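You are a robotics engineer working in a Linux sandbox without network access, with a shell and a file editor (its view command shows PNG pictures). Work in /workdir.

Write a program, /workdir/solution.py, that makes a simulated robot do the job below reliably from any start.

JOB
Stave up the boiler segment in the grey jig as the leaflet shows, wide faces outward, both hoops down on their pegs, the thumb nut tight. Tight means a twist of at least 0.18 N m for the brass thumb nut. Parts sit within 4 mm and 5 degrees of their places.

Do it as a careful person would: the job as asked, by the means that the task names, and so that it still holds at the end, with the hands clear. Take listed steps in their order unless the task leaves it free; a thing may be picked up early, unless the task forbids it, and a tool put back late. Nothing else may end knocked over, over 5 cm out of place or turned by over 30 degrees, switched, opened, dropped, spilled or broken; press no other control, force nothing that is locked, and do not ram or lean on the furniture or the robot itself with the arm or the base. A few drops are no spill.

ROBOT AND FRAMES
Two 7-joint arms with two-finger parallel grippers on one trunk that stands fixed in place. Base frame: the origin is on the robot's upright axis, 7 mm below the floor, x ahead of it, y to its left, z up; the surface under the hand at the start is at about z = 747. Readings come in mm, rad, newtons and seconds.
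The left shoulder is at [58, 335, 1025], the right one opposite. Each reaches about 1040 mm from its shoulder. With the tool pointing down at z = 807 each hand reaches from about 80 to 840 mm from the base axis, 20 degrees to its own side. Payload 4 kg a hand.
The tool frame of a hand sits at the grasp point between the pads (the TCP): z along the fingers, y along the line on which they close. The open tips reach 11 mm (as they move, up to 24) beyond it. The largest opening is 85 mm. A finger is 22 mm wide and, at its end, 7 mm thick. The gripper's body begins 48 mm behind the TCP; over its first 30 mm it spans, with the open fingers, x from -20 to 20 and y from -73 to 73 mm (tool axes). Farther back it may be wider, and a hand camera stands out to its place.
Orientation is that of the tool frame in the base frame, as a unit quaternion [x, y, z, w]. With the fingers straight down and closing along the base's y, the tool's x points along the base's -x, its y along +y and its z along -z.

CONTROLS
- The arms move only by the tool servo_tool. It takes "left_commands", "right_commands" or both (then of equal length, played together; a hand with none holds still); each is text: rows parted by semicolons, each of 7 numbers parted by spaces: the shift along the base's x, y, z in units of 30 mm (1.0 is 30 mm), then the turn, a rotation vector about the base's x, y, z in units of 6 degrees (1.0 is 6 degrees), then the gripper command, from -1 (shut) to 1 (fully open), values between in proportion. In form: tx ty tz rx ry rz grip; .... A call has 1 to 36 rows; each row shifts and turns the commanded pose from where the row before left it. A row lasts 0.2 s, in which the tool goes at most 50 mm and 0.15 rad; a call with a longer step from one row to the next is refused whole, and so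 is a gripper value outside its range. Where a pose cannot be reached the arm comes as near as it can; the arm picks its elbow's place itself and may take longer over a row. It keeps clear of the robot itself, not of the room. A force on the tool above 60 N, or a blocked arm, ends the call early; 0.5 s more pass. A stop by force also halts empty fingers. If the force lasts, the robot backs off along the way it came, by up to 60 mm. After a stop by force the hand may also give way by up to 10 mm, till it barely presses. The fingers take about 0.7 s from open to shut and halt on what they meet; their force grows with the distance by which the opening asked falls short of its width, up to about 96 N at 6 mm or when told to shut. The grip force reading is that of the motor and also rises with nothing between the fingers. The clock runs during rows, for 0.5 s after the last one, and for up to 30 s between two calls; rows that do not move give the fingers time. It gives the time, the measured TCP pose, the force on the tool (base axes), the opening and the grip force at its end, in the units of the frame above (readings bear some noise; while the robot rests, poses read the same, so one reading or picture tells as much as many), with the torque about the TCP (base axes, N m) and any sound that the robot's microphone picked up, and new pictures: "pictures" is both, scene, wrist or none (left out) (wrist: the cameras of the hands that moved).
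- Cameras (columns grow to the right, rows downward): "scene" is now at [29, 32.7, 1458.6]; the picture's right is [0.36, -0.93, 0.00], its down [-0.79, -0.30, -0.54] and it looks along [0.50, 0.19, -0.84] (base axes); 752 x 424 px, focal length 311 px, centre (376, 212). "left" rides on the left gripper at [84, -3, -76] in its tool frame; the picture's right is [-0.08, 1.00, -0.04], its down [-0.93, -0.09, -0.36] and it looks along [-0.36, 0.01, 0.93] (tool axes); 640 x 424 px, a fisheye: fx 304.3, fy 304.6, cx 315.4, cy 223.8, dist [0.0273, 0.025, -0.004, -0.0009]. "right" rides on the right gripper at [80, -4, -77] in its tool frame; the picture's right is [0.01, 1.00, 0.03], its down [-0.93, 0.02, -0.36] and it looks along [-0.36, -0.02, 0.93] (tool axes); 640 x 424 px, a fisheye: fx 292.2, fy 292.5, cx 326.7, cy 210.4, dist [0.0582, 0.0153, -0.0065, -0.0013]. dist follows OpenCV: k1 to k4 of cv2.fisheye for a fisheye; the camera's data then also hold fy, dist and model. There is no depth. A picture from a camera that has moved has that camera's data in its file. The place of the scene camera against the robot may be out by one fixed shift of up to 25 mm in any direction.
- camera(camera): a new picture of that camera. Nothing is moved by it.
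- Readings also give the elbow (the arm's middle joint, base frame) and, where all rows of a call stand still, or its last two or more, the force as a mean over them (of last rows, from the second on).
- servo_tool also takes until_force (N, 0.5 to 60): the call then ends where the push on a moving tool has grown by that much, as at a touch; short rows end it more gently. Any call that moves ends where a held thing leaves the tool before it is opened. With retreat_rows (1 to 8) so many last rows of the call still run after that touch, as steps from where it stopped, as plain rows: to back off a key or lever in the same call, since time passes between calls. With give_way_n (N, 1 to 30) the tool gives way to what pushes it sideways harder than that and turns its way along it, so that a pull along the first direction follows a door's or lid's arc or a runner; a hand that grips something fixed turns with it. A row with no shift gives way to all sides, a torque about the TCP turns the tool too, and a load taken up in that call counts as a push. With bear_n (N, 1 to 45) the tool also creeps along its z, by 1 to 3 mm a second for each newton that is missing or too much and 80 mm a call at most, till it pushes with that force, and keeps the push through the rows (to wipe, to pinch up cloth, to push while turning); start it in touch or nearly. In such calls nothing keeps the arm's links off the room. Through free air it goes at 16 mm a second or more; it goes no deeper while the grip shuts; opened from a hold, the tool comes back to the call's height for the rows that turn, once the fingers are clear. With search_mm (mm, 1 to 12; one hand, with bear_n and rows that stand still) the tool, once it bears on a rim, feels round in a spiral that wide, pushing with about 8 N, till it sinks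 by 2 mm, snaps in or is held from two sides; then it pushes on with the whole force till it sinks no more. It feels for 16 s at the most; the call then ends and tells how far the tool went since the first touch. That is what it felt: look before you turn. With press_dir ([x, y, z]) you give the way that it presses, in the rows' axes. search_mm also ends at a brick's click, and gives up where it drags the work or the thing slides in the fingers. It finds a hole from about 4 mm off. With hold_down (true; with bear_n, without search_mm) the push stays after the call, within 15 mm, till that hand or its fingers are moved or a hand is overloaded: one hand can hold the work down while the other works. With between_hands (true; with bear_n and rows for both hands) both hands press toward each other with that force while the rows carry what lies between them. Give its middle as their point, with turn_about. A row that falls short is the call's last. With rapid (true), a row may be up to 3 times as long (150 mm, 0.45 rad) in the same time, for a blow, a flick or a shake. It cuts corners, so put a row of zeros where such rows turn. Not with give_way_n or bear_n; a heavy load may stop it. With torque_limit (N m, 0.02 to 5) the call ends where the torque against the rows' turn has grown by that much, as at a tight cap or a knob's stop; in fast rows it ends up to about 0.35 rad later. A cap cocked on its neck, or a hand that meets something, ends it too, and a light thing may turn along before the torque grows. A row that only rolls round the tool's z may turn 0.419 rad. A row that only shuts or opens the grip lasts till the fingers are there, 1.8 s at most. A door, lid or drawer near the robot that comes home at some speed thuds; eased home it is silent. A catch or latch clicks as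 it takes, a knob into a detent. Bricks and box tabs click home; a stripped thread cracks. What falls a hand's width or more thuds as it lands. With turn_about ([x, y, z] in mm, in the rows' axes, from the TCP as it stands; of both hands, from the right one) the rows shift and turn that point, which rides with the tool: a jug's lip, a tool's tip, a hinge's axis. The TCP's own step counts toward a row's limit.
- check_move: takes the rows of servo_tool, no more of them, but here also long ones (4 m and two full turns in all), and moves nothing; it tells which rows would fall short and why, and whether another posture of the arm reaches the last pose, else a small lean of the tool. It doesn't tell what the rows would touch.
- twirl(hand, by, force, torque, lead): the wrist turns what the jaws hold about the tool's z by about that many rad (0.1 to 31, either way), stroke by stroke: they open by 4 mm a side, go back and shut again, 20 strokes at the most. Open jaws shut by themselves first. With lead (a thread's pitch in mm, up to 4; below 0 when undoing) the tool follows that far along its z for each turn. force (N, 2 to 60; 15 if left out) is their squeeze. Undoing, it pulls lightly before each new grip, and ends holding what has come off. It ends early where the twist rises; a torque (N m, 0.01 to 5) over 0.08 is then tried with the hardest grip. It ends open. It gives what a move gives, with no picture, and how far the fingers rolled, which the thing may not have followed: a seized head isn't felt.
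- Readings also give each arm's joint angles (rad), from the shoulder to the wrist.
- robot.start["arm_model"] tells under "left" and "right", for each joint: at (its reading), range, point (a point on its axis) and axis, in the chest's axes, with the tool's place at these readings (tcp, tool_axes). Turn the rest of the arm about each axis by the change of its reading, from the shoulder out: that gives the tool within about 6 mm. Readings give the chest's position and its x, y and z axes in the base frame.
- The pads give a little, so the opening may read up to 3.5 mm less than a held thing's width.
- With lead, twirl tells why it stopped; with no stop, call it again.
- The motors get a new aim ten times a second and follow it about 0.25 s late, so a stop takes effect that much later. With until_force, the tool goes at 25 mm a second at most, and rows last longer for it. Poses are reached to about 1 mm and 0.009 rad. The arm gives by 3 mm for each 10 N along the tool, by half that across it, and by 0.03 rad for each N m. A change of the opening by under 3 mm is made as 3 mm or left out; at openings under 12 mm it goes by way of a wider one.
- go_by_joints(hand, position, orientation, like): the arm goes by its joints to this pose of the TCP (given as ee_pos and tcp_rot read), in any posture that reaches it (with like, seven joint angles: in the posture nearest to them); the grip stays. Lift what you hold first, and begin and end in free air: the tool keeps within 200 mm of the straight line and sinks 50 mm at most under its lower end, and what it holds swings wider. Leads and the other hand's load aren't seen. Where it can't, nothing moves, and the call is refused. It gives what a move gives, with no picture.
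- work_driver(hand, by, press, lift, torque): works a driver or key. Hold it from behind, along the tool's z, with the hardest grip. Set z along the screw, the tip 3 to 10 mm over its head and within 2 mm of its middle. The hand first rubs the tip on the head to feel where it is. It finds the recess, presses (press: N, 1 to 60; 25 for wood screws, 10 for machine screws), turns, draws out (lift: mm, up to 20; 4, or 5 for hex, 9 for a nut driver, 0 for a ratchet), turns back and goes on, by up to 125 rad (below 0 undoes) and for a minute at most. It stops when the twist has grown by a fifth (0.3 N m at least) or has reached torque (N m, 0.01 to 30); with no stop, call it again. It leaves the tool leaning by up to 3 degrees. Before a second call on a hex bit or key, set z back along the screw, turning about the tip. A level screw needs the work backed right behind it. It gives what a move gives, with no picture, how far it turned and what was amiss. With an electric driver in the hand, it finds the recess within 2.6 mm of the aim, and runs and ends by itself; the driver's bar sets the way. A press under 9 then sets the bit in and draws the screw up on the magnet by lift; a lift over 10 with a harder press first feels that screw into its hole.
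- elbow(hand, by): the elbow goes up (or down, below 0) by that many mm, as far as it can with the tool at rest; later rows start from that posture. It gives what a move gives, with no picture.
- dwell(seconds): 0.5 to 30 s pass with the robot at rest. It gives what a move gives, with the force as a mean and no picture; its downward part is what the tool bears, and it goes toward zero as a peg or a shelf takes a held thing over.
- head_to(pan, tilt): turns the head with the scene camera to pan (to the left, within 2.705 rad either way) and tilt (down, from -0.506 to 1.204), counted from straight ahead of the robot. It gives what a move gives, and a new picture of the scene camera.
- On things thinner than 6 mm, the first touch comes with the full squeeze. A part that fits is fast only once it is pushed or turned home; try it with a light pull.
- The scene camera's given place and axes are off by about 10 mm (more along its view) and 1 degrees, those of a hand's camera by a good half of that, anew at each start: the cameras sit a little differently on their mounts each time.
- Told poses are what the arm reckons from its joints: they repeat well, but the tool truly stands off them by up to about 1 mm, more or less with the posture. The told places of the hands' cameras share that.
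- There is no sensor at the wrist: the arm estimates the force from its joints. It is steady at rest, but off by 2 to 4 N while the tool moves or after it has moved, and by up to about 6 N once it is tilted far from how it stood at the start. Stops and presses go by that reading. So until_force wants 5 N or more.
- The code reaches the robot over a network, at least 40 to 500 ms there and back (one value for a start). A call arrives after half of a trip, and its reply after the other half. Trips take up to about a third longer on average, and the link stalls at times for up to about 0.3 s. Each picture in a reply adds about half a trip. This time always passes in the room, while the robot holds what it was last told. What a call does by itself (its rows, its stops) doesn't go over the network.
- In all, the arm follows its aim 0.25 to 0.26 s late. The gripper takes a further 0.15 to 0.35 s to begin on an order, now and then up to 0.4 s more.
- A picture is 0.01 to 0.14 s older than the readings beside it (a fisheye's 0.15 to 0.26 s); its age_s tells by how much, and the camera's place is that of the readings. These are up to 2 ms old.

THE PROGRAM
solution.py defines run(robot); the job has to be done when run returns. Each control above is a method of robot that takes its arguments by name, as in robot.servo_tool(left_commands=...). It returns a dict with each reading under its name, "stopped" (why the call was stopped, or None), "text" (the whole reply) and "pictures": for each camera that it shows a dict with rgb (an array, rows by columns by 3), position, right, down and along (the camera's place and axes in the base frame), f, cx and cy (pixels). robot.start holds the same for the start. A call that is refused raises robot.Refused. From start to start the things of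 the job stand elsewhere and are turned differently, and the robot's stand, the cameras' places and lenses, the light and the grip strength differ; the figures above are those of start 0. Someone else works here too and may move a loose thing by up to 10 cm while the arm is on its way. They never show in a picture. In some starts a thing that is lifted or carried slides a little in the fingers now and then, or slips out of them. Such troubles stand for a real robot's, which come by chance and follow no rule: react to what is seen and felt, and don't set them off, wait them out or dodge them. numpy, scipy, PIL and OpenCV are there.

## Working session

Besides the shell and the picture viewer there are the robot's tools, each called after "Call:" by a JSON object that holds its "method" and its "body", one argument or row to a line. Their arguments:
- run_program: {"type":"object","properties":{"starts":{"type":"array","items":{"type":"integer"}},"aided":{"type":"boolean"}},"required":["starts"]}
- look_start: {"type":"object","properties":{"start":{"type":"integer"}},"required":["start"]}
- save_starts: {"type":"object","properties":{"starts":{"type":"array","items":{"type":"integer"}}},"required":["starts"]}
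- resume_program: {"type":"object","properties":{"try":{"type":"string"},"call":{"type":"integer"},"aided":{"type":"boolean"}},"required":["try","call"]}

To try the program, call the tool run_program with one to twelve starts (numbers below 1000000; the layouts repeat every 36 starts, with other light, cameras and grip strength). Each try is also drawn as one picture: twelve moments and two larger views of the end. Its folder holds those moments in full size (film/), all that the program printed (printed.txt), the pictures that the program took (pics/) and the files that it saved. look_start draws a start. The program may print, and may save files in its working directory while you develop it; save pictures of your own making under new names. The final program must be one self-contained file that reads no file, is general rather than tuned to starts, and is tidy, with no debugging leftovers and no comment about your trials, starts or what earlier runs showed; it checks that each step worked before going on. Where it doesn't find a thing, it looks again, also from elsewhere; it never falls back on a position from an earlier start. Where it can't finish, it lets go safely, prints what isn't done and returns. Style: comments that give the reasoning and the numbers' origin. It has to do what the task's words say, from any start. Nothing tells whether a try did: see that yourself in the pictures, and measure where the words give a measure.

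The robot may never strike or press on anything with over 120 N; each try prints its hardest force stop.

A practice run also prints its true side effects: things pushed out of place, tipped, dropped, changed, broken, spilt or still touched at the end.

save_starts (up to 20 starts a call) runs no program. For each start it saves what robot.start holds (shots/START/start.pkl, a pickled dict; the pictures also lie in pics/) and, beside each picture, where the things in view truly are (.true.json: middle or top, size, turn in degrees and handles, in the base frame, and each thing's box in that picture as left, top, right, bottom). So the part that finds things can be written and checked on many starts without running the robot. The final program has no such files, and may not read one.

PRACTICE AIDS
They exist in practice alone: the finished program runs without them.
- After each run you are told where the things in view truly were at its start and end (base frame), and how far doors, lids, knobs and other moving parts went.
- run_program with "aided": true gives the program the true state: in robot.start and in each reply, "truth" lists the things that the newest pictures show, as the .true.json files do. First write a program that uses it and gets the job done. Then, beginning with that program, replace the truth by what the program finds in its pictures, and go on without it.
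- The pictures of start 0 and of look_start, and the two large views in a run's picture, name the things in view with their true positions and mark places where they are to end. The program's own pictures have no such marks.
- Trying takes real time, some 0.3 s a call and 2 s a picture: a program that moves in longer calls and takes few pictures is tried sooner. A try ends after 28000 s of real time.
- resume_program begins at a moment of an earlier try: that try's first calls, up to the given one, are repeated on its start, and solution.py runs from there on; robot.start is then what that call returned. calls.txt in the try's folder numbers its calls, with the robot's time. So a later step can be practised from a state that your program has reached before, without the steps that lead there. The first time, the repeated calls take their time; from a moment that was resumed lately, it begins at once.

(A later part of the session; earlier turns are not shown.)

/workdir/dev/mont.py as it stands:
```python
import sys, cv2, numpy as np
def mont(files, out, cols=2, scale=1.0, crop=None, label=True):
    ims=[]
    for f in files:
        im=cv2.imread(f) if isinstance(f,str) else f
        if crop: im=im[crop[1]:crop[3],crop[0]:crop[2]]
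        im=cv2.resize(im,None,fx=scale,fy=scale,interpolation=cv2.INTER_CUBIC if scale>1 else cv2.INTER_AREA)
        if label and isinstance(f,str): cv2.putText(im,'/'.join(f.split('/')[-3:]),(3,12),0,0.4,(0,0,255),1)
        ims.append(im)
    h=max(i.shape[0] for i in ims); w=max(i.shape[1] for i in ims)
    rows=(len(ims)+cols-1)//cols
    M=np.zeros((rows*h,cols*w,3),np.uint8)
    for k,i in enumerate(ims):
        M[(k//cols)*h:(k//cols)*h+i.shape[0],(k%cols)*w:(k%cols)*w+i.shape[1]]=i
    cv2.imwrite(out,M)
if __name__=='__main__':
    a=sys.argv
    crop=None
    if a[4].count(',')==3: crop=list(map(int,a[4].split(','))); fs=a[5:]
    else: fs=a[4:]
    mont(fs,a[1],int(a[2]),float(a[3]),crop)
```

Call:
{"method": "run_program", "body": {
  "starts": [0,3,4,7,8,10],
  "aided": true
}}

```text
start 0: the program ran to its end; ended at 903 s after 372 calls; force stops 0; side effects: none; picture: runs/017_start0/film.png
truly, at the start (base frame, mm): bossed former middle [557.0, 269.0, 759.0], turned -69.0 degrees; bossed former middle [311.0, -77.0, 759.0], turned 123.0 degrees; long spacer sleeve middle [426.0, 123.0, 773.0], turned 45.0 degrees; bevelled stave middle [668.0, 243.0, 794.0], turned -130.0 degrees; bevelled stave middle [646.0, 217.0, 794.0], turned -130.0 degrees; bevelled stave middle [625.0, 190.0, 794.0], turned -130.0 degrees; bevelled stave middle [700.0, 216.0, 794.0], turned -130.0 degrees; bevelled stave middle [678.0, 190.0, 794.0], turned -130.0 degrees; bevelled stave middle [657.0, 164.0, 794.0], turned -130.0 degrees; bevelled stave middle [441.0, -31.0, 794.0], turned -130.0 degrees; bevelled stave middle [419.0, -58.0, 794.0], turned -130.0 degrees; bevelled stave middle [398.0, -84.0, 794.0], turned -130.0 degrees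; bevelled stave middle [473.0, -58.0, 794.0], turned -130.0 degrees; bevelled stave middle [451.0, -84.0, 794.0], turned -130.0 degrees; bevelled stave middle [430.0, -110.0, 794.0], turned -130.0 degrees; clamping hoop middle [751.0, 92.0, 754.0], turned -139.0 degrees
truly, at the end (base frame, mm): bossed former middle [557.0, 60.0, 848.0], turned 155.0 degrees; bevelled stave middle [583.0, 92.0, 804.0], turned 140.0 degrees; bevelled stave middle [597.0, 53.0, 804.0], turned 80.0 degrees; bevelled stave middle [543.0, 99.0, 804.0], turned -159.0 degrees; bevelled stave middle [596.0, 74.0, 804.0], turned 110.0 degrees; bevelled stave middle [526.0, 86.0, 804.0], turned -129.0 degrees; bevelled stave middle [564.0, 101.0, 804.0], turned 170.0 degrees; bevelled stave middle [589.0, 34.0, 804.0], turned 51.0 degrees; bevelled stave middle [531.0, 28.0, 804.0], turned -40.0 degrees; bevelled stave middle [519.0, 45.0, 804.0], turned -69.0 degrees; bevelled stave middle [517.0, 66.0, 804.0], turned -99.0 degrees; bevelled stave middle [572.0, 21.0, 804.0], turned 21.0 degrees; bevelled stave middle [550.0, 19.0, 804.0], turned -10.0 degrees; clamping hoop middle [558.0, 60.0, 822.0], turned -129.0 degrees; clamping hoop middle [557.0, 60.0, 796.0], turned -40.0 degrees; brass thumb nut middle [557.0, 60.0, 870.0], turned -77.0 degrees

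start 3: the program ran to its end; ended at 1098 s after 425 calls; force stops 0; side effects: none; picture: runs/017_start3/film.png
truly, at the start (base frame, mm): bossed former middle [362.0, 188.0, 754.0], turned -53.0 degrees; bossed former middle [347.0, -143.0, 754.0], turned 135.0 degrees; long spacer sleeve middle [391.0, 11.0, 767.0], turned -138.0 degrees; bevelled stave middle [490.0, 207.0, 789.0], turned -94.0 degrees; bevelled stave middle [488.0, 173.0, 789.0], turned -94.0 degrees; bevelled stave middle [485.0, 139.0, 789.0], turned -94.0 degrees; bevelled stave middle [531.0, 204.0, 789.0], turned -94.0 degrees; bevelled stave middle [529.0, 170.0, 789.0], turned -94.0 degrees; bevelled stave middle [527.0, 136.0, 789.0], turned -94.0 degrees; bevelled stave middle [467.0, -148.0, 789.0], turned -94.0 degrees; bevelled stave middle [465.0, -182.0, 789.0], turned -94.0 degrees; bevelled stave middle [462.0, -216.0, 789.0], turned -94.0 degrees; bevelled stave middle [508.0, -151.0, 789.0], turned -94.0 degrees; bevelled stave middle [506.0, -185.0, 789.0], turned -94.0 degrees; bevelled stave middle [504.0, -219.0, 789.0], turned -94.0 degrees; clamping hoop middle [603.0, 179.0, 748.0], turned -86.0 degrees
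truly, at the end (base frame, mm): bossed former middle [507.0, -6.0, 843.0], turned 172.0 degrees; bevelled stave middle [542.0, -29.0, 798.0], turned 57.0 degrees; bevelled stave middle [510.0, 35.0, 798.0], turned 176.0 degrees; bevelled stave middle [466.0, -4.0, 799.0], turned -94.0 degrees; bevelled stave middle [473.0, 17.0, 798.0], turned -123.0 degrees; bevelled stave middle [525.0, -43.0, 799.0], turned 26.0 degrees; bevelled stave middle [488.0, 30.0, 798.0], turned -153.0 degrees; bevelled stave middle [544.0, 12.0, 798.0], turned 116.0 degrees; bevelled stave middle [548.0, -9.0, 798.0], turned 86.0 degrees; bevelled stave middle [504.0, -48.0, 798.0], turned -4.0 degrees; bevelled stave middle [471.0, -25.0, 798.0], turned -63.0 degrees; bevelled stave middle [484.0, -41.0, 798.0], turned -34.0 degrees; bevelled stave middle [530.0, 28.0, 798.0], turned 146.0 degrees; clamping hoop middle [507.0, -6.0, 816.0], turned -94.0 degrees; clamping hoop middle [507.0, -7.0, 790.0], turned 175.0 degrees; brass thumb nut middle [507.0, -7.0, 864.0], turned -147.0 degrees

start 4: the program ran to its end; ended at 1695 s after 748 calls; force stops 0; side effects: none; picture: runs/017_start4/film.png
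truly, at the start (base frame, mm): bossed former middle [627.0, 58.0, 743.0], turned -31.0 degrees; bossed former middle [346.0, -152.0, 743.0], turned -116.0 degrees; long spacer sleeve middle [372.0, -69.0, 756.0], turned -65.0 degrees; bevelled stave middle [712.0, 9.0, 779.0], turned -140.0 degrees; bevelled stave middle [685.0, -13.0, 779.0], turned -140.0 degrees; bevelled stave middle [658.0, -35.0, 779.0], turned -140.0 degrees; bevelled stave middle [739.0, -23.0, 779.0], turned -140.0 degrees; bevelled stave middle [712.0, -46.0, 779.0], turned -140.0 degrees; bevelled stave middle [685.0, -68.0, 779.0], turned -140.0 degrees; bevelled stave middle [438.0, -218.0, 779.0], turned -140.0 degrees; bevelled stave middle [411.0, -240.0, 779.0], turned -140.0 degrees; bevelled stave middle [384.0, -263.0, 779.0], turned -140.0 degrees; bevelled stave middle [465.0, -251.0, 779.0], turned -140.0 degrees; bevelled stave middle [438.0, -273.0, 779.0], turned -140.0 degrees; bevelled stave middle [411.0, -295.0, 779.0], turned -140.0 degrees; clamping hoop middle [789.0, -161.0, 737.0], turned -132.0 degrees
truly, at the end (base frame, mm): bossed former middle [568.0, -150.0, 756.0], turned -29.0 degrees; bossed former middle [346.0, -152.0, 743.0], turned -116.0 degrees; long spacer sleeve middle [568.0, -150.0, 795.0], turned -63.0 degrees; bevelled stave middle [526.0, -158.0, 788.0], turned -80.0 degrees; bevelled stave middle [586.0, 59.0, 733.0], turned -127.0 degrees; bevelled stave middle [559.0, -110.0, 788.0], turned -168.0 degrees; bevelled stave middle [595.0, -182.0, 788.0], turned 41.0 degrees; bevelled stave middle [529.0, -136.0, 788.0], turned -111.0 degrees; bevelled stave middle [581.0, -111.0, 788.0], turned 161.0 degrees; bevelled stave middle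 [555.0, -190.0, 788.0], turned -18.0 degrees; bevelled stave middle [608.0, -165.0, 788.0], turned 70.0 degrees; bevelled stave middle [609.0, -144.0, 788.0], turned 100.0 degrees; bevelled stave middle [600.0, -124.0, 788.0], turned 130.0 degrees; bevelled stave middle [576.0, -192.0, 788.0], turned 11.0 degrees; bevelled stave middle [536.0, -178.0, 788.0], turned -51.0 degrees; clamping hoop middle [789.0, -161.0, 737.0], turned -132.0 degrees
Stopped, since a stave could not be brought to its place. Not done: the staves, the upper former, the hoop on the short pegs, the hoop on the tall pegs, the thumb nut.

start 7: the program ran to its end; ended at 1553 s after 550 calls; force stops 0; side effects: none; picture: runs/017_start7/film.png
truly, at the start (base frame, mm): bossed former middle [575.0, 235.0, 755.0], turned 130.0 degrees; bossed former middle [370.0, -36.0, 755.0], turned 113.0 degrees; long spacer sleeve middle [701.0, -103.0, 769.0], turned -112.0 degrees; bevelled stave middle [736.0, 218.0, 792.0], turned -128.0 degrees; bevelled stave middle [714.0, 191.0, 792.0], turned -128.0 degrees; bevelled stave middle [693.0, 163.0, 792.0], turned -128.0 degrees; bevelled stave middle [770.0, 192.0, 792.0], turned -128.0 degrees; bevelled stave middle [748.0, 164.0, 792.0], turned -128.0 degrees; bevelled stave middle [726.0, 136.0, 792.0], turned -128.0 degrees; bevelled stave middle [515.0, -61.0, 792.0], turned -128.0 degrees; bevelled stave middle [493.0, -88.0, 792.0], turned -128.0 degrees; bevelled stave middle [471.0, -116.0, 792.0], turned -128.0 degrees; bevelled stave middle [549.0, -87.0, 792.0], turned -128.0 degrees; bevelled stave middle [527.0, -115.0, 792.0], turned -128.0 degrees; bevelled stave middle [505.0, -143.0, 792.0], turned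 -128.0 degrees; clamping hoop middle [834.0, 132.0, 750.0], turned -108.0 degrees
truly, at the end (base frame, mm): bossed former middle [629.0, 32.0, 847.0], turned 141.0 degrees; bevelled stave middle [614.0, 71.0, 801.0], turned -159.0 degrees; bevelled stave middle [635.0, 74.0, 801.0], turned 172.0 degrees; bevelled stave middle [655.0, 65.0, 801.0], turned 141.0 degrees; bevelled stave middle [671.0, 26.0, 801.0], turned 81.0 degrees; bevelled stave middle [668.0, 47.0, 801.0], turned 111.0 degrees; bevelled stave middle [595.0, 58.0, 801.0], turned -129.0 degrees; bevelled stave middle [662.0, 5.0, 801.0], turned 52.0 degrees; bevelled stave middle [645.0, -7.0, 801.0], turned 22.0 degrees; bevelled stave middle [586.0, 38.0, 802.0], turned -99.0 degrees; bevelled stave middle [589.0, 17.0, 802.0], turned -68.0 degrees; bevelled stave middle [602.0, -2.0, 801.0], turned -38.0 degrees; bevelled stave middle [623.0, -10.0, 801.0], turned -7.0 degrees; clamping hoop middle [629.0, 31.0, 820.0], turned -130.0 degrees; clamping hoop middle [628.0, 32.0, 793.0], turned 141.0 degrees; brass thumb nut middle [629.0, 32.0, 869.0], turned 101.0 degrees

start 8: the program ran to its end; ended at 1693 s after 619 calls; force stops 0; side effects: none; picture: runs/017_start8/film.png
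truly, at the start (base frame, mm): bossed former middle [658.0, 326.0, 743.0], turned 153.0 degrees; bossed former middle [409.0, 111.0, 743.0], turned 9.0 degrees; long spacer sleeve middle [566.0, 289.0, 756.0], turned 57.0 degrees; bevelled stave middle [733.0, 281.0, 778.0], turned -133.0 degrees; bevelled stave middle [710.0, 256.0, 778.0], turned -133.0 degrees; bevelled stave middle [687.0, 232.0, 778.0], turned -133.0 degrees; bevelled stave middle [763.0, 253.0, 778.0], turned -133.0 degrees; bevelled stave middle [740.0, 228.0, 778.0], turned -133.0 degrees; bevelled stave middle [717.0, 204.0, 778.0], turned -133.0 degrees; bevelled stave middle [491.0, 19.0, 778.0], turned -133.0 degrees; bevelled stave middle [469.0, -6.0, 778.0], turned -133.0 degrees; bevelled stave middle [446.0, -30.0, 778.0], turned -133.0 degrees; bevelled stave middle [521.0, -9.0, 778.0], turned -133.0 degrees; bevelled stave middle [499.0, -33.0, 778.0], turned -133.0 degrees; bevelled stave middle [476.0, -58.0, 778.0], turned -133.0 degrees; clamping hoop middle [814.0, 142.0, 738.0], turned -106.0 degrees
truly, at the end (base frame, mm): bossed former middle [409.0, 111.0, 743.0], turned 9.0 degrees; long spacer sleeve middle [612.0, 105.0, 794.0], turned 57.0 degrees; bevelled stave middle [640.0, 133.0, 787.0], turned 135.0 degrees; bevelled stave middle [602.0, 144.0, 787.0], turned -166.0 degrees; bevelled stave middle [582.0, 132.0, 787.0], turned -132.0 degrees; bevelled stave middle [623.0, 143.0, 787.0], turned 165.0 degrees; bevelled stave middle [651.0, 115.0, 787.0], turned 106.0 degrees; bevelled stave middle [651.0, 95.0, 787.0], turned 77.0 degrees; bevelled stave middle [574.0, 91.0, 787.0], turned -70.0 degrees; bevelled stave middle [585.0, 74.0, 787.0], turned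 -41.0 degrees; bevelled stave middle [572.0, 111.0, 787.0], turned -100.0 degrees; bevelled stave middle [641.0, 77.0, 787.0], turned 47.0 degrees; bevelled stave middle [604.0, 65.0, 787.0], turned -12.0 degrees; clamping hoop middle [814.0, 142.0, 738.0], turned -106.0 degrees; clamping hoop middle [557.0, -126.0, 738.0], turned -137.0 degrees; brass thumb nut middle [509.0, 177.0, 739.0], turned -66.0 degrees
Stopped, since no hand can get at a stave where it lies. Not done: the staves, the upper former, the hoop on the short pegs, the hoop on the tall pegs, the thumb nut.

start 10: the program ran to its end; ended at 756 s after 385 calls; force stops 0; side effects: none; picture: runs/017_start10/film.png
truly, at the start (base frame, mm): bossed former middle [642.0, 302.0, 743.0], turned 55.0 degrees; bossed former middle [389.0, -12.0, 743.0], turned 48.0 degrees; long spacer sleeve middle [577.0, 169.0, 756.0], turned 175.0 degrees; bevelled stave middle [718.0, 221.0, 778.0], turned -135.0 degrees; bevelled stave middle [694.0, 196.0, 778.0], turned -135.0 degrees; bevelled stave middle [669.0, 171.0, 778.0], turned -135.0 degrees; bevelled stave middle [748.0, 190.0, 778.0], turned -135.0 degrees; bevelled stave middle [724.0, 166.0, 778.0], turned -135.0 degrees; bevelled stave middle [699.0, 141.0, 778.0], turned -135.0 degrees; bevelled stave middle [466.0, -31.0, 778.0], turned -135.0 degrees; bevelled stave middle [442.0, -55.0, 778.0], turned -135.0 degrees; bevelled stave middle [417.0, -80.0, 778.0], turned -135.0 degrees; bevelled stave middle [496.0, -61.0, 778.0], turned -135.0 degrees; bevelled stave middle [472.0, -86.0, 778.0], turned -135.0 degrees; bevelled stave middle [447.0, -110.0, 778.0], turned -135.0 degrees; clamping hoop middle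 [783.0, 95.0, 737.0], turned -119.0 degrees
truly, at the end (base frame, mm): bossed former middle [590.0, 48.0, 835.0], turned 79.0 degrees; bevelled stave middle [630.0, 59.0, 790.0], turned 108.0 degrees; bevelled stave middle [579.0, 89.0, 790.0], turned -167.0 degrees; bevelled stave middle [550.0, 60.0, 788.0], turned -106.0 degrees; bevelled stave middle [600.0, 88.0, 791.0], turned 164.0 degrees; bevelled stave middle [619.0, 78.0, 791.0], turned 136.0 degrees; bevelled stave middle [631.0, 38.0, 789.0], turned 78.0 degrees; bevelled stave middle [620.0, 20.0, 789.0], turned 43.0 degrees; bevelled stave middle [561.0, 18.0, 788.0], turned -44.0 degrees; bevelled stave middle [561.0, 78.0, 789.0], turned 47.0 degrees; bevelled stave middle [549.0, 37.0, 788.0], turned -74.0 degrees; bevelled stave middle [601.0, 8.0, 788.0], turned 18.0 degrees; bevelled stave middle [579.0, 7.0, 788.0], turned -15.0 degrees; clamping hoop middle [783.0, 95.0, 737.0], turned -119.0 degrees; clamping hoop middle [592.0, 50.0, 827.0], turned 136.0 degrees; brass thumb nut middle [323.0, -41.0, 739.0], turned -17.0 degrees
Stopped, since a hoop is stuck 48 mm above its pegs. Not done: the hoop on the short pegs, the hoop on the tall pegs, the thumb nut.
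```

```bash
cd /workdir/dev && for s in 0 3 7 10; do python3 sm.py 017 $s; done
```

```text
== 017_start0 903.1 s cpu 48.401 ring0.60
#47 sleev l0 c0.92 h0.16/0.42(0.3,-0.6,3.2,-0.6,-0.4,0) low(0.1,-0.4,0.3) c0.76
#95 stave l8 c0.74 h0.00/0.31(-0.4,-0.2,2.1,-0.1,-0.1,0) low(-0.4,0.2,2.3) c0.84
#249 stave l0 c0.85 STOP(#256 add/rise_clear stopped in row 1 (left hand): the held thing left the tool; the comma)
  LOST stave [-177. 11. 67.]
  INSPECT stave 0.7 > 0.65 [-178.2 10.3 47.5] z [-0. 0.02 1. ] true (-0.0, 0.3, -0.4) tilt 1/1
  FOUND 0.65 [-178.2 10.3 47.5] axes z [-0. 0.02 1. ]
#355 thumb l0 c0.86 h0.42/0.46 STOP(#366 put_nut/carry stopped in row 8 (left hand): touch) tw14.1 tw12.5 tw5.60! c0.79
== 017_start3 1097.9 s cpu 59.094 ring0.43
#33 forme l30 c0.73 STOP(#40 attempt/pick stopped in row 3 (left hand): the held thing left the tool; the comma)
  LOST former [ 146. -151. 33.]
  INSPECT former 0.65 > 0.68 [ 146.1 -150.3 12.8] z [0.01 0. 1. ] true (-0.3, 1.2, 0.1) tilt 0/0
  FOUND 0.68 [ 146.1 -150.3 12.8] axes z [0.01 0. 1. ]
#110 stave l24 c0.82 h0.26/0.27(-0.2,-0.7,-2.6,-0.1,0,-0) low(-0,0.6,0.7) c0.89
#196 stave l24 c0.79 h0.12/0.32(4.1,-0,-0.4,-0,-1.8,-0) low(0.2,-0.1,0.4) c0.85
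#308 forme l0 c0.66 h0.45/0.48 low(0.1,-0.1,4.3) FEEL[-1.0, 0.6, 0.2] low(0.5,-0.4,4.1) FEEL[-0.2, 1.0, 0.1] low(0.5,-0.5,3.9) FEEL[-1.3, 0.5, 0.1] low(0.6,0,4.2) FEEL[0.8, 0.2, -0.3]
  INSPECT former 0.0 > 0.69 [ 0.2 0.2 101.6] z [ 0.01 -0. 1. ] true (0.3, 0.9, 0.3) tilt 0/1
#340 hoop r10 c0.7 h0.57/0.58 low(-0.3,-0.5,19.4) press(2.3,1.9) press(1.9,1.8) c0.68
#362 hoop r10 c0.64 h0.21/0.57(0.6,-0.2,-4.7,0,-2.7,0.1) low(-0.2,0.1,28.6) press(2,1.3) press(1.8,1.1) c0.62
#383 thumb r0 c0.03
  LOST thumb nut [ 36. -150. 9.]
  INSPECT thumb nut 0.73 > 0.65 [ -48.3 -131.2 9.3] z [ 0.01 -0. 1. ] 
  FOUND 0.65 [ -48.3 -131.2 9.3] axes z [ 0.01 -0. 1. ]
#407 thumb r0 c0.81 h0.30/0.43(0.9,0.1,-2.2,0,-1.2,0) STOP(#418 put_nut/carry stopped in row 5 (right hand): touch) FEEL[1.4, -1.3, -8.3] tw17.8 tw12.5 tw5.60! c0.71
== 017_start7 1553.2 s cpu 216.41 ring0.46
#115 stave l16 c0.44 h0.28/0.28 low(0.1,0.1,0.3) c0.73
#132 stave l32 c0.73 h0.00/0.39(-5.6,-0.5,-6.3,-0.1,1.6,-0.1) TRUE0.3,5.1,6.8 0/2 low(0.4,-1.7,10.2)
  INSPECT stave 0.0 > 0.21 [-19.2 38.8 65. ] z [0.03 0.01 1. ] true (4.0, 9.1, 10.1) tilt 0/2
  LOST stave [-21. 37. 58.]
  INSPECT stave 0.39 > 0.15 [-46. 201.2 66.4] z [-0.02 0.02 1. ] 
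  INSPECT stave 0.37 > 0.29 [-57.9 215.4 51.6] z [-0.14 -0.47 0.87] 
  INSPECT stave 0.41 > 0.32 [-44.7 223.5 37.4] z [0.48 0.13 0.87] 
  INSPECT stave 0.41 > 0.33 [-46.5 223.4 38. ] z [-0.49 -0.05 0.87] 
  INSPECT stave 0.67 > 0.61 [-28.5 36.4 74.2] z [ 0. -0. 1.] true (0.0, 0.3, 0.9) tilt 0/0
  FOUND 0.61 [-28.5 36.4 74.2] axes z [ 0. -0. 1.]
#274 stave l24 c0.66 h0.00/0.26(-15.5,-0.5,-0.4,-0.1,8.1,0) TRUE7.4,4.2,1.7 1/8 STOP(#285 put_stave/carry stopped in row 5 (left hand): touch) h0.26/0.33 TRUE7.1,3.3,2.9 8/1 STOP(#289 put_stave/carry stopped in row 6 (left hand): touch)
  ASIDE
 h0.00/0.39(10.6,-0.5,0.6,0.1,-4.8,-0) TRUE0.8,0.8,3 8/5 STOP(#294 set_down/carry stopped in row 8 (left hand): touch)
  INSPECT stave 0.0 > 0.65 [-153.1 -134.3 45.6] z [-0. -0.01 1. ] true (0.4, 0.5, 0.6) tilt 0/1
#306 stave l24 c0.61 h0.11/0.39(-0.9,-0.4,-4.3,-0.1,-0.2,-0) TRUE0.4,0.8,4 0/0 low(-0.1,0.2,-2.6) c0.65
#340 stave l24 c0.81 STOP(#346 attempt/pick stopped in row 3 (left hand): the held thing left the tool; the comma)
  LOST stave [143. 11. 69.]
  INSPECT stave 0.66 > 0.57 [142.8 11.8 48.8] z [0. 0. 1.] true (-0.2, 1.2, 1.3) tilt 0/0
  FOUND 0.57 [142.8 11.8 48.8] axes z [0. 0. 1.]
#423 stave l12 c0.59 h0.43/0.43 low(0.4,1.4,9.4)
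  INSPECT stave 0.0 > 0.4 [ 0.7 -42.6 58.9] z [ 0. -0. 1.] true (0.1, 0.1, 0.2) tilt 0/0
  INSPECT stave 0.0 > 0.53 [ 37.6 -21.7 59. ] z [ 0.01 -0.01 1. ] true (0.7, 1.0, 0.1) tilt 0/1
#476 hoop r10 c0.73 h0.57/0.60 low(-0.1,-0.2,57.9) press(2.1,1.3) press(1.9,1.1) c0.73
#498 hoop l30 RELAY(150,125,0) c0.66 h0.02/0.51(-0.9,0.2,-5.6,-0.6,-1,0.1) STOP(#508 set_down/carry stopped in row 8 (left hand): touch)
#511 hoop r0 c0.61 h0.48/0.49 low(-0.4,0.2,29.3) press(2.3,0.9) press(2.2,0.5) press(2.1,0.2) c0.7
#534 thumb l0 c0.82 h0.34/0.40 STOP(#544 put_nut/carry stopped in row 8 (left hand): touch) tw14.3 tw12.5 tw7.85! c0.7
== 017_start10 756.1 s cpu 54.982 ring0.45
#78 stave l16 c0.78 h0.29/0.31 TRUE0.1,-0.5,2.6 0/0 low(-0.4,0.6,-0.4) c0.92
#129 stave l8 c0.6 h0.36/0.40 TRUE0.2,-0.6,2.3 0/0 low(0.2,0.2,-0.3) c0.9
#198 stave l16 c0.68 STOP(#205 attempt/travel stopped in row 5 (left hand): the held thing left the tool; the comma)
  LOST stave [212. -32. 134.]
  INSPECT stave 0.55 > 0.62 [263.2 -8.9 13.1] z [ 0.08 -0.98 0.18] true (-0.4, 0.9, -0.1) tilt 100/79
  FOUND 0.62 [263.2 -8.9 13.1] axes z [ 0.08 -0.98 0.18]
#262 stave l8 c0.73 h0.26/0.43(6.2,0.5,1.2,0.1,-2.7,-0) TRUE1,3.1,0.3 0/3 low(-0.5,1,16.3) FEEL[-0.7, -2.6, -14.4] low(3.1,1.5,1.8) c0.42
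  INSPECT stave 0.0 > 0.59 [ 19.4 -36.4 58.3] z [0.01 0. 1. ] true (-0.2, 0.9, 0.6) tilt 0/1
#291 stave r35 RELAY(-150,-135,0) c0.93 h0.35/0.36 STOP(#303 set_down/carry stopped in row 8 (right hand): touch)
  INSPECT stave 0.0 > 0.61 [-150.3 -136.3 44.9] z [-0. -0. 1.] true (-0.3, 0.2, 0.0) tilt 180/0
#316 stave l0 c0.69 h0.47/0.48 low(0.3,0,-0.2) c0.73
  INSPECT stave 0.0 > 0.45 [ 38.3 -21.7 58.3] z [0.01 0.06 1. ] true (-0.3, -0.4, 0.6) tilt 3/4
#362 hoop l10 c0.73 h0.57/0.61 low(0.8,0.3,60.3) STOP(#378 press_hoop/together stopped in row 7 (left hand): touch) press(55.2,55.6) STOP(#379 press_hoop/together stopped in row 7 (left hand): touch) press(49.1,49.2) STOP(#380 press_hoop/together stopped in row 8 (left hand): touch) press(48,47.6) c0.33 c0.27
  PRINT Stopped, since a hoop is stuck 48 mm above its pegs. Not done: the hoop on the short pegs, the hoop on the tall pegs, the thumb nut.
```

```bash
cd /workdir/dev && for s in 4 8; do python3 sm.py 017 $s | cut -c1-230 | head -48; done
```

```text
== 017_start4 1695.0 s cpu 310.09
#99 stave r8 c0.79 STOP(#106 attempt/travel heard: thud stopped in row 11 (right hand): the held thing left the t)
  LOST stave [-112. -27. 159.]
  INSPECT stave 0.6 > 0.57 [-147.8 -99.5 2.8] z [-0. 1. 0.] true (0.4, -0.4, 0.4) tilt 90/90
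  FOUND 0.57 [-147.8 -99.5 2.8] axes z [-0. 1. 0.]
#199 stave r16 RELAY(-50,-135,0) c0.88 h0.24/0.25 STOP(#209 set_down/carry stopped in row 8 (right hand): touch)
  INSPECT stave 0.0 > 0.59 [ -49.6 -135.1 45. ] z [-0. -0. 1.] true (0.7, -0.2, 0.2) tilt 0/0
#272 stave r24 c0.92 h0.29/0.31 low(1.1,0.8,12.2) FEEL[-1.7, -0.2, -0.4] low(0.2,0.1,1.4) c0.84
#325 stave r45 RELAY(-150,-135,89) c0.54
  LOST stave [-148. -99. 3.]
  INSPECT stave 0.66 > 0.69 [-160.1 -101.7 3. ] z [0.04 1. 0. ] true (0.3, -0.1, 0.2) tilt 90/90
  FOUND 0.69 [-160.1 -101.7 3. ] axes z [0.04 1. 0. ]
#355 stave r32 RELAY(-200,-135,0) c0.62 STOP(#363 attempt/pick stopped in row 3 (right hand): the held thing left the tool; the comm)
  LOST stave [-160. -102. 17.]
  INSPECT stave 0.64 > 0.65 [-158.7 -100.8 2.8] z [0.04 1. 0.01] true (0.8, -0.4, 0.4) tilt 90/90
  FOUND 0.65 [-158.7 -100.8 2.8] axes z [0.04 1. 0.01]
#386 stave r32 RELAY(-200,-135,0) c0.61
  LOST stave [-159. -101. 3.]
  INSPECT stave 0.67 > 0.61 [-161.2 -98.4 3.1] z [-0.01 1. 0. ] true (-0.6, -0.1, 0.1) tilt 90/90
  FOUND 0.61 [-161.2 -98.4 3.1] axes z [-0.01 1. 0. ]
#419 stave l45 RELAY(-50,-135,0) c0.53
  LOST stave [-161. -98. 3.]
  INSPECT stave 0.7 > 0.57 [-163.5 -97.4 2.7] z [0.01 1. 0. ] true (-0.1, 0.1, 0.5) tilt 90/90
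  FOUND 0.57 [-163.5 -97.4 2.7] axes z [0.01 1. 0. ]
#450 stave r32 RELAY(-200,-135,0) c0.63
  LOST stave [-163. -98. 3.]
  INSPECT stave 0.66 > 0.62 [-174.5 -101.4 2.9] z [-0.01 1. 0. ] true (0.1, 0.0, 0.3) tilt 90/90
  FOUND 0.62 [-174.5 -101.4 2.9] axes z [-0.01 1. 0. ]
#482 stave l45 RELAY(-50,-135,0) c0.54
  LOST stave [-175. -101. 3.]
  INSPECT stave 0.7 > 0.53 [-168.1 -96.3 2.8] z [-0. 1. 0.01] true (-0.3, 0.1, 0.4) tilt 90/90
  FOUND 0.53 [-168.1 -96.3 2.8] axes z [-0. 1. 0.01]
#513 stave r32 RELAY(-200,-135,0) c0.5
  LOST stave [-167. -97. 3.]
  INSPECT stave 0.66 > 0.58 [-160.5 -92.7 2.9] z [0.03 1. 0. ] true (0.3, -0.4, 0.3) tilt 90/90
  FOUND 0.58 [-160.5 -92.7 2.9] axes z [0.03 1. 0. ]
#542 stave r32 RELAY(-200,-135,89) c0.74
  LOST stave [-160. -92. 3.]
  INSPECT stave 0.65 > 0.57 [-156.7 -89.7 3.1] z [0.01 1. 0. ] true (0.3, 0.4, 0.1) tilt 90/90
  FOUND 0.57 [-156.7 -89.7 3.1] axes z [0.01 1. 0. ]
#571 stave r58 RELAY(-50,-135,89) c0.6 STOP(#576 pick/grip stopped in row 1 (right hand): the held thing left the tool; the comm)
  LOST stave [-157. -89. 3.]
  INSPECT stave 0.68 > 0.6 [-152.9 -89. 2.9] z [-0.04 1. 0. ] true (0.8, -0.6, 0.3) tilt 90/90
  FOUND 0.6 [-152.9 -89. 2.9] axes z [-0.04 1. 0. ]
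#600 stave r32 RELAY(-200,-135,0) c0.69
  LOST stave [-152. -89. 3.]
  INSPECT stave 0.65 > 0.59 [-165.6 -95.5 2.6] z [-0.02 1. 0. ] true (0.1, 0.3, 0.6) tilt 90/90
  FOUND 0.59 [-165.6 -95.5 2.6] axes z [-0.02 1. 0. ]
== 017_start8 1693.3 s cpu 798.28 ring0.38
#231 stave l24 c1.0 h0.25/0.37(2.3,-0.1,-0.2,-0.1,-1.7,-0) TRUE0.8,1.4,1.2 0/2 low(0.5,1.1,-0.1) c0.97
#248 stave l0 c0.6 h0.44/0.45 low(-0.1,3.2,11.5) FEEL[-1.7, -0.3, -0.2] low(1.4,3.2,11.2) h0.45/0.45 low(-0.1,0.6,0.4) c0.86
  INSPECT stave 0.0 > 0.34 [-22.2 -33.1 56.3] z [-0.01 -0. 1. ] true (0.5, 0.7, -0.5) tilt 0/1
  LOST stave [-19. -35. 55.]
  INSPECT stave 0.42 > 0.45 [-21.9 -32.9 56.4] z [-0. 0. 1.] true (0.6, 1.1, -0.5) tilt 0/0
  FOUND 0.45 [-21.9 -32.9 56.4] axes z [-0. 0. 1.]
  INSPECT stave 0.0 > 0.26 [-36.2 -18.3 56.2] z [0.04 0.02 1. ] true (1.2, -0.5, -0.3) tilt 0/2
  LOST stave [-34. -21. 56.]
  INSPECT stave 0.44 > 0.34 [-35.8 -17.4 56. ] z [-0.01 0. 1. ] true (0.8, 0.4, -0.1) tilt 0/1
  INSPECT stave 0.38 > 0.34 [ 96.6 236.5 41.7] z [-0.01 0.49 0.87] 
  INSPECT stave 0.41 > 0.21 [-129.1 259.3 48. ] z [-0.02 0.06 1. ] 
  INSPECT stave 0.37 > 0.36 [-179. 256. 20.7] z [-0.98 0.18 0. ] 
  INSPECT stave 0.36 > 0.17 [-278.4 99.9 10. ] z [1. 0.06 0.02] 
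  INSPECT stave 0.45 > 0.27 [-485. -22.8 10.9] z [-1. 0.05 0.03] 
  INSPECT stave 0.45 > 0.34 [-587.2 132.6 37.3] z [0.04 0.1 0.99] 
  INSPECT stave 0.38 > 0.26 [-583.4 130.1 42.3] z [-0.05 -0.11 0.99] 
  INSPECT stave 0.43 > 0.38 [-442.7 246.2 58. ] z [-0.41 0.32 0.85] 
  FOUND 0.38 [-442.7 246.2 58. ] axes z [-0.41 0.32 0.85]
  INSPECT stave 0.0 > 0.35 [-0.7 40.9 56.4] z [-0. 0. 1.] true (-0.4, -0.3, -0.5) tilt 0/0
  LOST stave [ 1. 41. 55.]
  INSPECT stave 0.36 > 0.24 [ 96.3 238.5 64. ] z [ 0.36 -0.33 0.87] 
  INSPECT stave 0.37 > 0.14 [ 40.2 248.9 74.5] z [0.45 0.21 0.87] 
  INSPECT stave 0.37 > 0.12 [-319.5 139.1 16.6] z [-0.99 -0.08 0.09] 
  INSPECT stave 0.38 > 0.21 [-320. 136.3 36. ] z [-0.97 0.25 0.03] 
  INSPECT stave 0.36 > 0.25 [-125. 267.5 57. ] z [0.03 0.32 0.95] 
  INSPECT stave 0.39 > 0.46 [-180.4 262.4 5.1] z [ 1. -0.03 0.01] 
  FOUND 0.46 [-180.4 262.4 5.1] axes z [ 1. -0.03 0.01]
  DRAG stave
  PRINT Stopped, since no hand can get at a stave where it lies. Not done: the staves, the upper former, the hoop on the short pegs, the hoop on the tall pegs, the thumb nu
```

View /workdir/runs/017_start10/film.png

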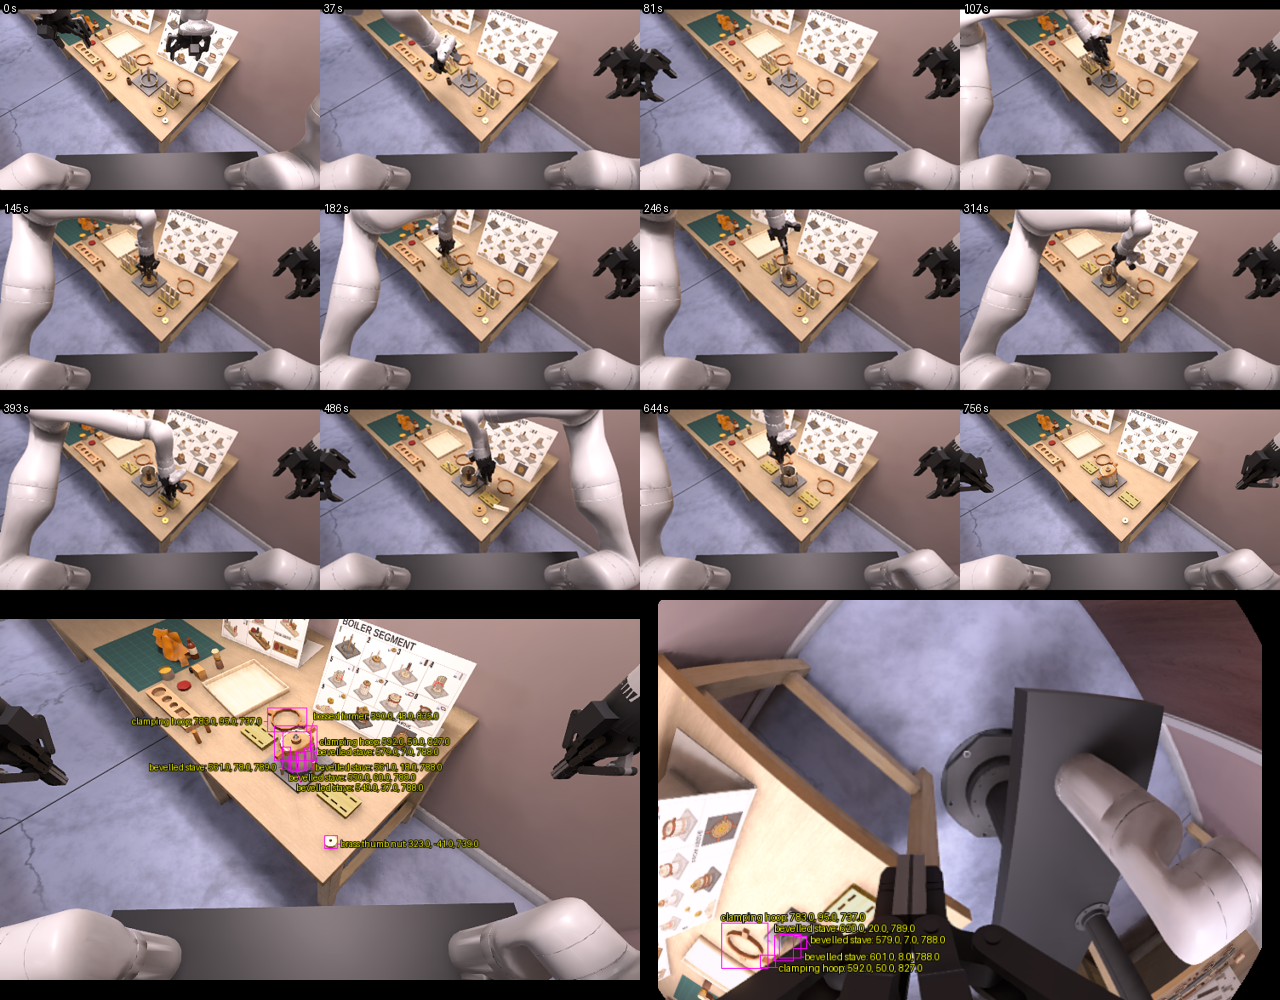

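```bash
cd /workdir/dev && cat show.py off.py; ls ../runs/017_start10/pics | tail -8; ls ../runs/017_start10
```

```text
"""show.py out run:call[,call..] ... [-r radius] [-z height] [-s size] [-c cols] [-p x,y]: crops of hand pictures around the jig"""
from off import *
def opt(k,d):
    if k in sys.argv:
        i=sys.argv.index(k); v=sys.argv[i+1]; del sys.argv[i:i+2]; return eval(v)
    return d
SH={s.name:s for s in (JIG,FORMER,SLEEVE,NUT,HOOP,STAVE,RACK,STICK)}
def restore(run,n,cls=None):
    k=int(run.split('start')[1]); b=(cls or Job)(Mock(k%36)); S=pickle.load(open(f'/workdir/runs/{run}/states.pkl','rb'))
    s=S[max([m for m in S if m<=n] or [min(S)])]
    b.things=[Thing(SH[a],p,z) for a,p,z,f in s['things']]; b.jig=b.things[0]; b.fitted=[t for t,r in zip(b.things,s['things']) if r[3]]
    for a,m,l in zip(b.arms,s['mounts'],s['loads']):
        a.mount.pose=m
        if l: a.load,a.held=Thing(SH[l[0]],np.eye(4),b.size),l[1]
    meta=pickle.load(open(f'/workdir/runs/{run}/meta.pkl','rb'))
    for m in sorted(meta):
        if m<=n: b.link.reply={**b.link.reply,**meta[m]}; b.link.robot.r.update(meta[m])
    for a in b.arms: a.aim=a.tool
    return b
def crop(v,c,r,size,label=''):
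    """a pinhole crop, upright"""
    z=unit(c-v.eye); up=Z if abs(z[2])<.97 else -v.pose[:3,1]; x=unit(np.cross(z,up)); y=np.cross(z,x); g=np.linspace(-r,r,size)
    P=c+g[None,:,None]*x+g[:,None,None]*y
    im=np.ascontiguousarray(sample(v.rgb,v.project(P),cv2.INTER_CUBIC)[...,::-1]); cv2.putText(im,label,(4,14),0,.5,(0,255,255)); return im
def sheet(ims,cols,out):
    ims=ims+[ims[0]*0]*(-len(ims)%cols); cv2.imwrite(out,np.vstack([np.hstack(ims[i:i+cols]) for i in range(0,len(ims),cols)]))
if __name__=='__main__':
    r,z,size,cols,p=opt('-r',85),opt('-z',60),opt('-s',400),opt('-c',4),opt('-p',(0,0)); ims=[]
    for a in sys.argv[2:]:
        run,ns=a.split(':'); run=run.replace('_','_start')
        for n in map(int,ns.split(',')):
            b=restore(run,n); P=pics(run,b); n=min(P,key=lambda m:abs(m-n))
            ims.append(crop(P[n](),b.jig.world((*p,z)),r,size,f'{run} {n}'))
    sheet(ims,min(cols,len(ims)),sys.argv[1])
from sol import *
from mock import Mock
import glob,json,pickle,re,time,sys
from mont import mont
np.set_printoptions(suppress=True,precision=2,linewidth=220)
def pics(run,b):
    meta=pickle.load(open(f'/workdir/runs/{run}/meta.pkl','rb')); out={}
    cs=iter([int(l.split()[0][1:]) for l in open(f'/workdir/runs/{run}/log.txt') if l[0]=='#' and ' camer ' in l])
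    for f in sorted(glob.glob(f'/workdir/runs/{run}/pics/*.png')):
        n,h=re.search(r'(\d+)_(\w+)\.png',f.split('/')[-1]).groups(); n=int(n)
        if n==0 or h=='scene': continue
        n=next(cs)
        def mk(f=f,n=n,h=h):
            p=json.load(open(f[:-4]+'.json')); p['rgb']=cv2.imread(f)[...,::-1]; m=meta[n]
            return View(p,b.arms[h=='right'].mount,frame(Rotation.from_quat(m[h+'_tcp_rot']).as_matrix(),m[h+'_ee_pos']),m[h+'_gripper_width'])
        out[n]=mk; mk.file=f
    return out
def draw(v,things,others=(),size=500,pad=12):
    ms=[v.match(t,[*things,*others],1.5) for t in things]; P=np.vstack([m[0] for m in ms]); e=np.concatenate([m[2] for m in ms]); w=np.concatenate([m[3] for m in ms])
    uv=v.project(P if len(P) else things[0].middle[None]); c=(uv.min(0)+uv.max(0))/2; h=(uv.max(0)-uv.min(0)).max()/2+pad; k=size/2/h
    M=np.array([[k,0,size/2-k*c[0]],[0,k,size/2-k*c[1]]]); im=cv2.warpAffine(v.rgb[...,::-1].copy(),M,(size,size),flags=cv2.INTER_CUBIC)
    for p,ee,ww in zip(uv@M[:,:2].T+M[:,2],e,w): cv2.circle(im,tuple(np.round(p).astype(int).tolist()),1,(255,0,0) if ww<.3 else (0,255,0) if abs(ee)<.8 else (0,0,255),-1)
    return im
def bench(run):
    k=int(run.split('start')[1]); b=Bench(Mock(k)); b.find_jig(); P=pics(run,b); ns=sorted(P)
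    vs=[P[n]() for n in ns[:14]]; b.calibrate([a.first_view for a in b.arms]+vs[:10]); return b,vs
408_left.json
408_left.png
415_left.json
415_left.png
427_left.json
427_left.png
428_right.json
428_right.png
calls.txt
film
film.png
log.txt
meta.pkl
pics
printed.txt
solution.py
states.pkl
```

```bash
cd /workdir/dev && grep -n "camer" ../runs/017_start10/log.txt | tail -17 | awk '{print $1,$3,$5}' | tr '\n' ';'; python3 show.py /tmp/a.png 017_10:330,334,336,339,345,361,370,382 -r 75 -z 70 -s 330
```

```text
457:#318 l pick/view;464:#324 l measure_load/view;480:#333 l check_seated/view;484:#336 l look_at/view;486:#338 l look_at/view;488:#340 l look_at/view;490:#342 l look_at/view;492:#344 l look_at/view;494:#346 l look_at/view;496:#348 l look_at/view;501:#350 l pick/view;508:#356 l measure_load/view;518:#362 l check_seated/view;522:#364 l pick/view;529:#370 l measure_load/view;549:#382 l <genexpr>/view;551:#383 r <genexpr>/view;
```

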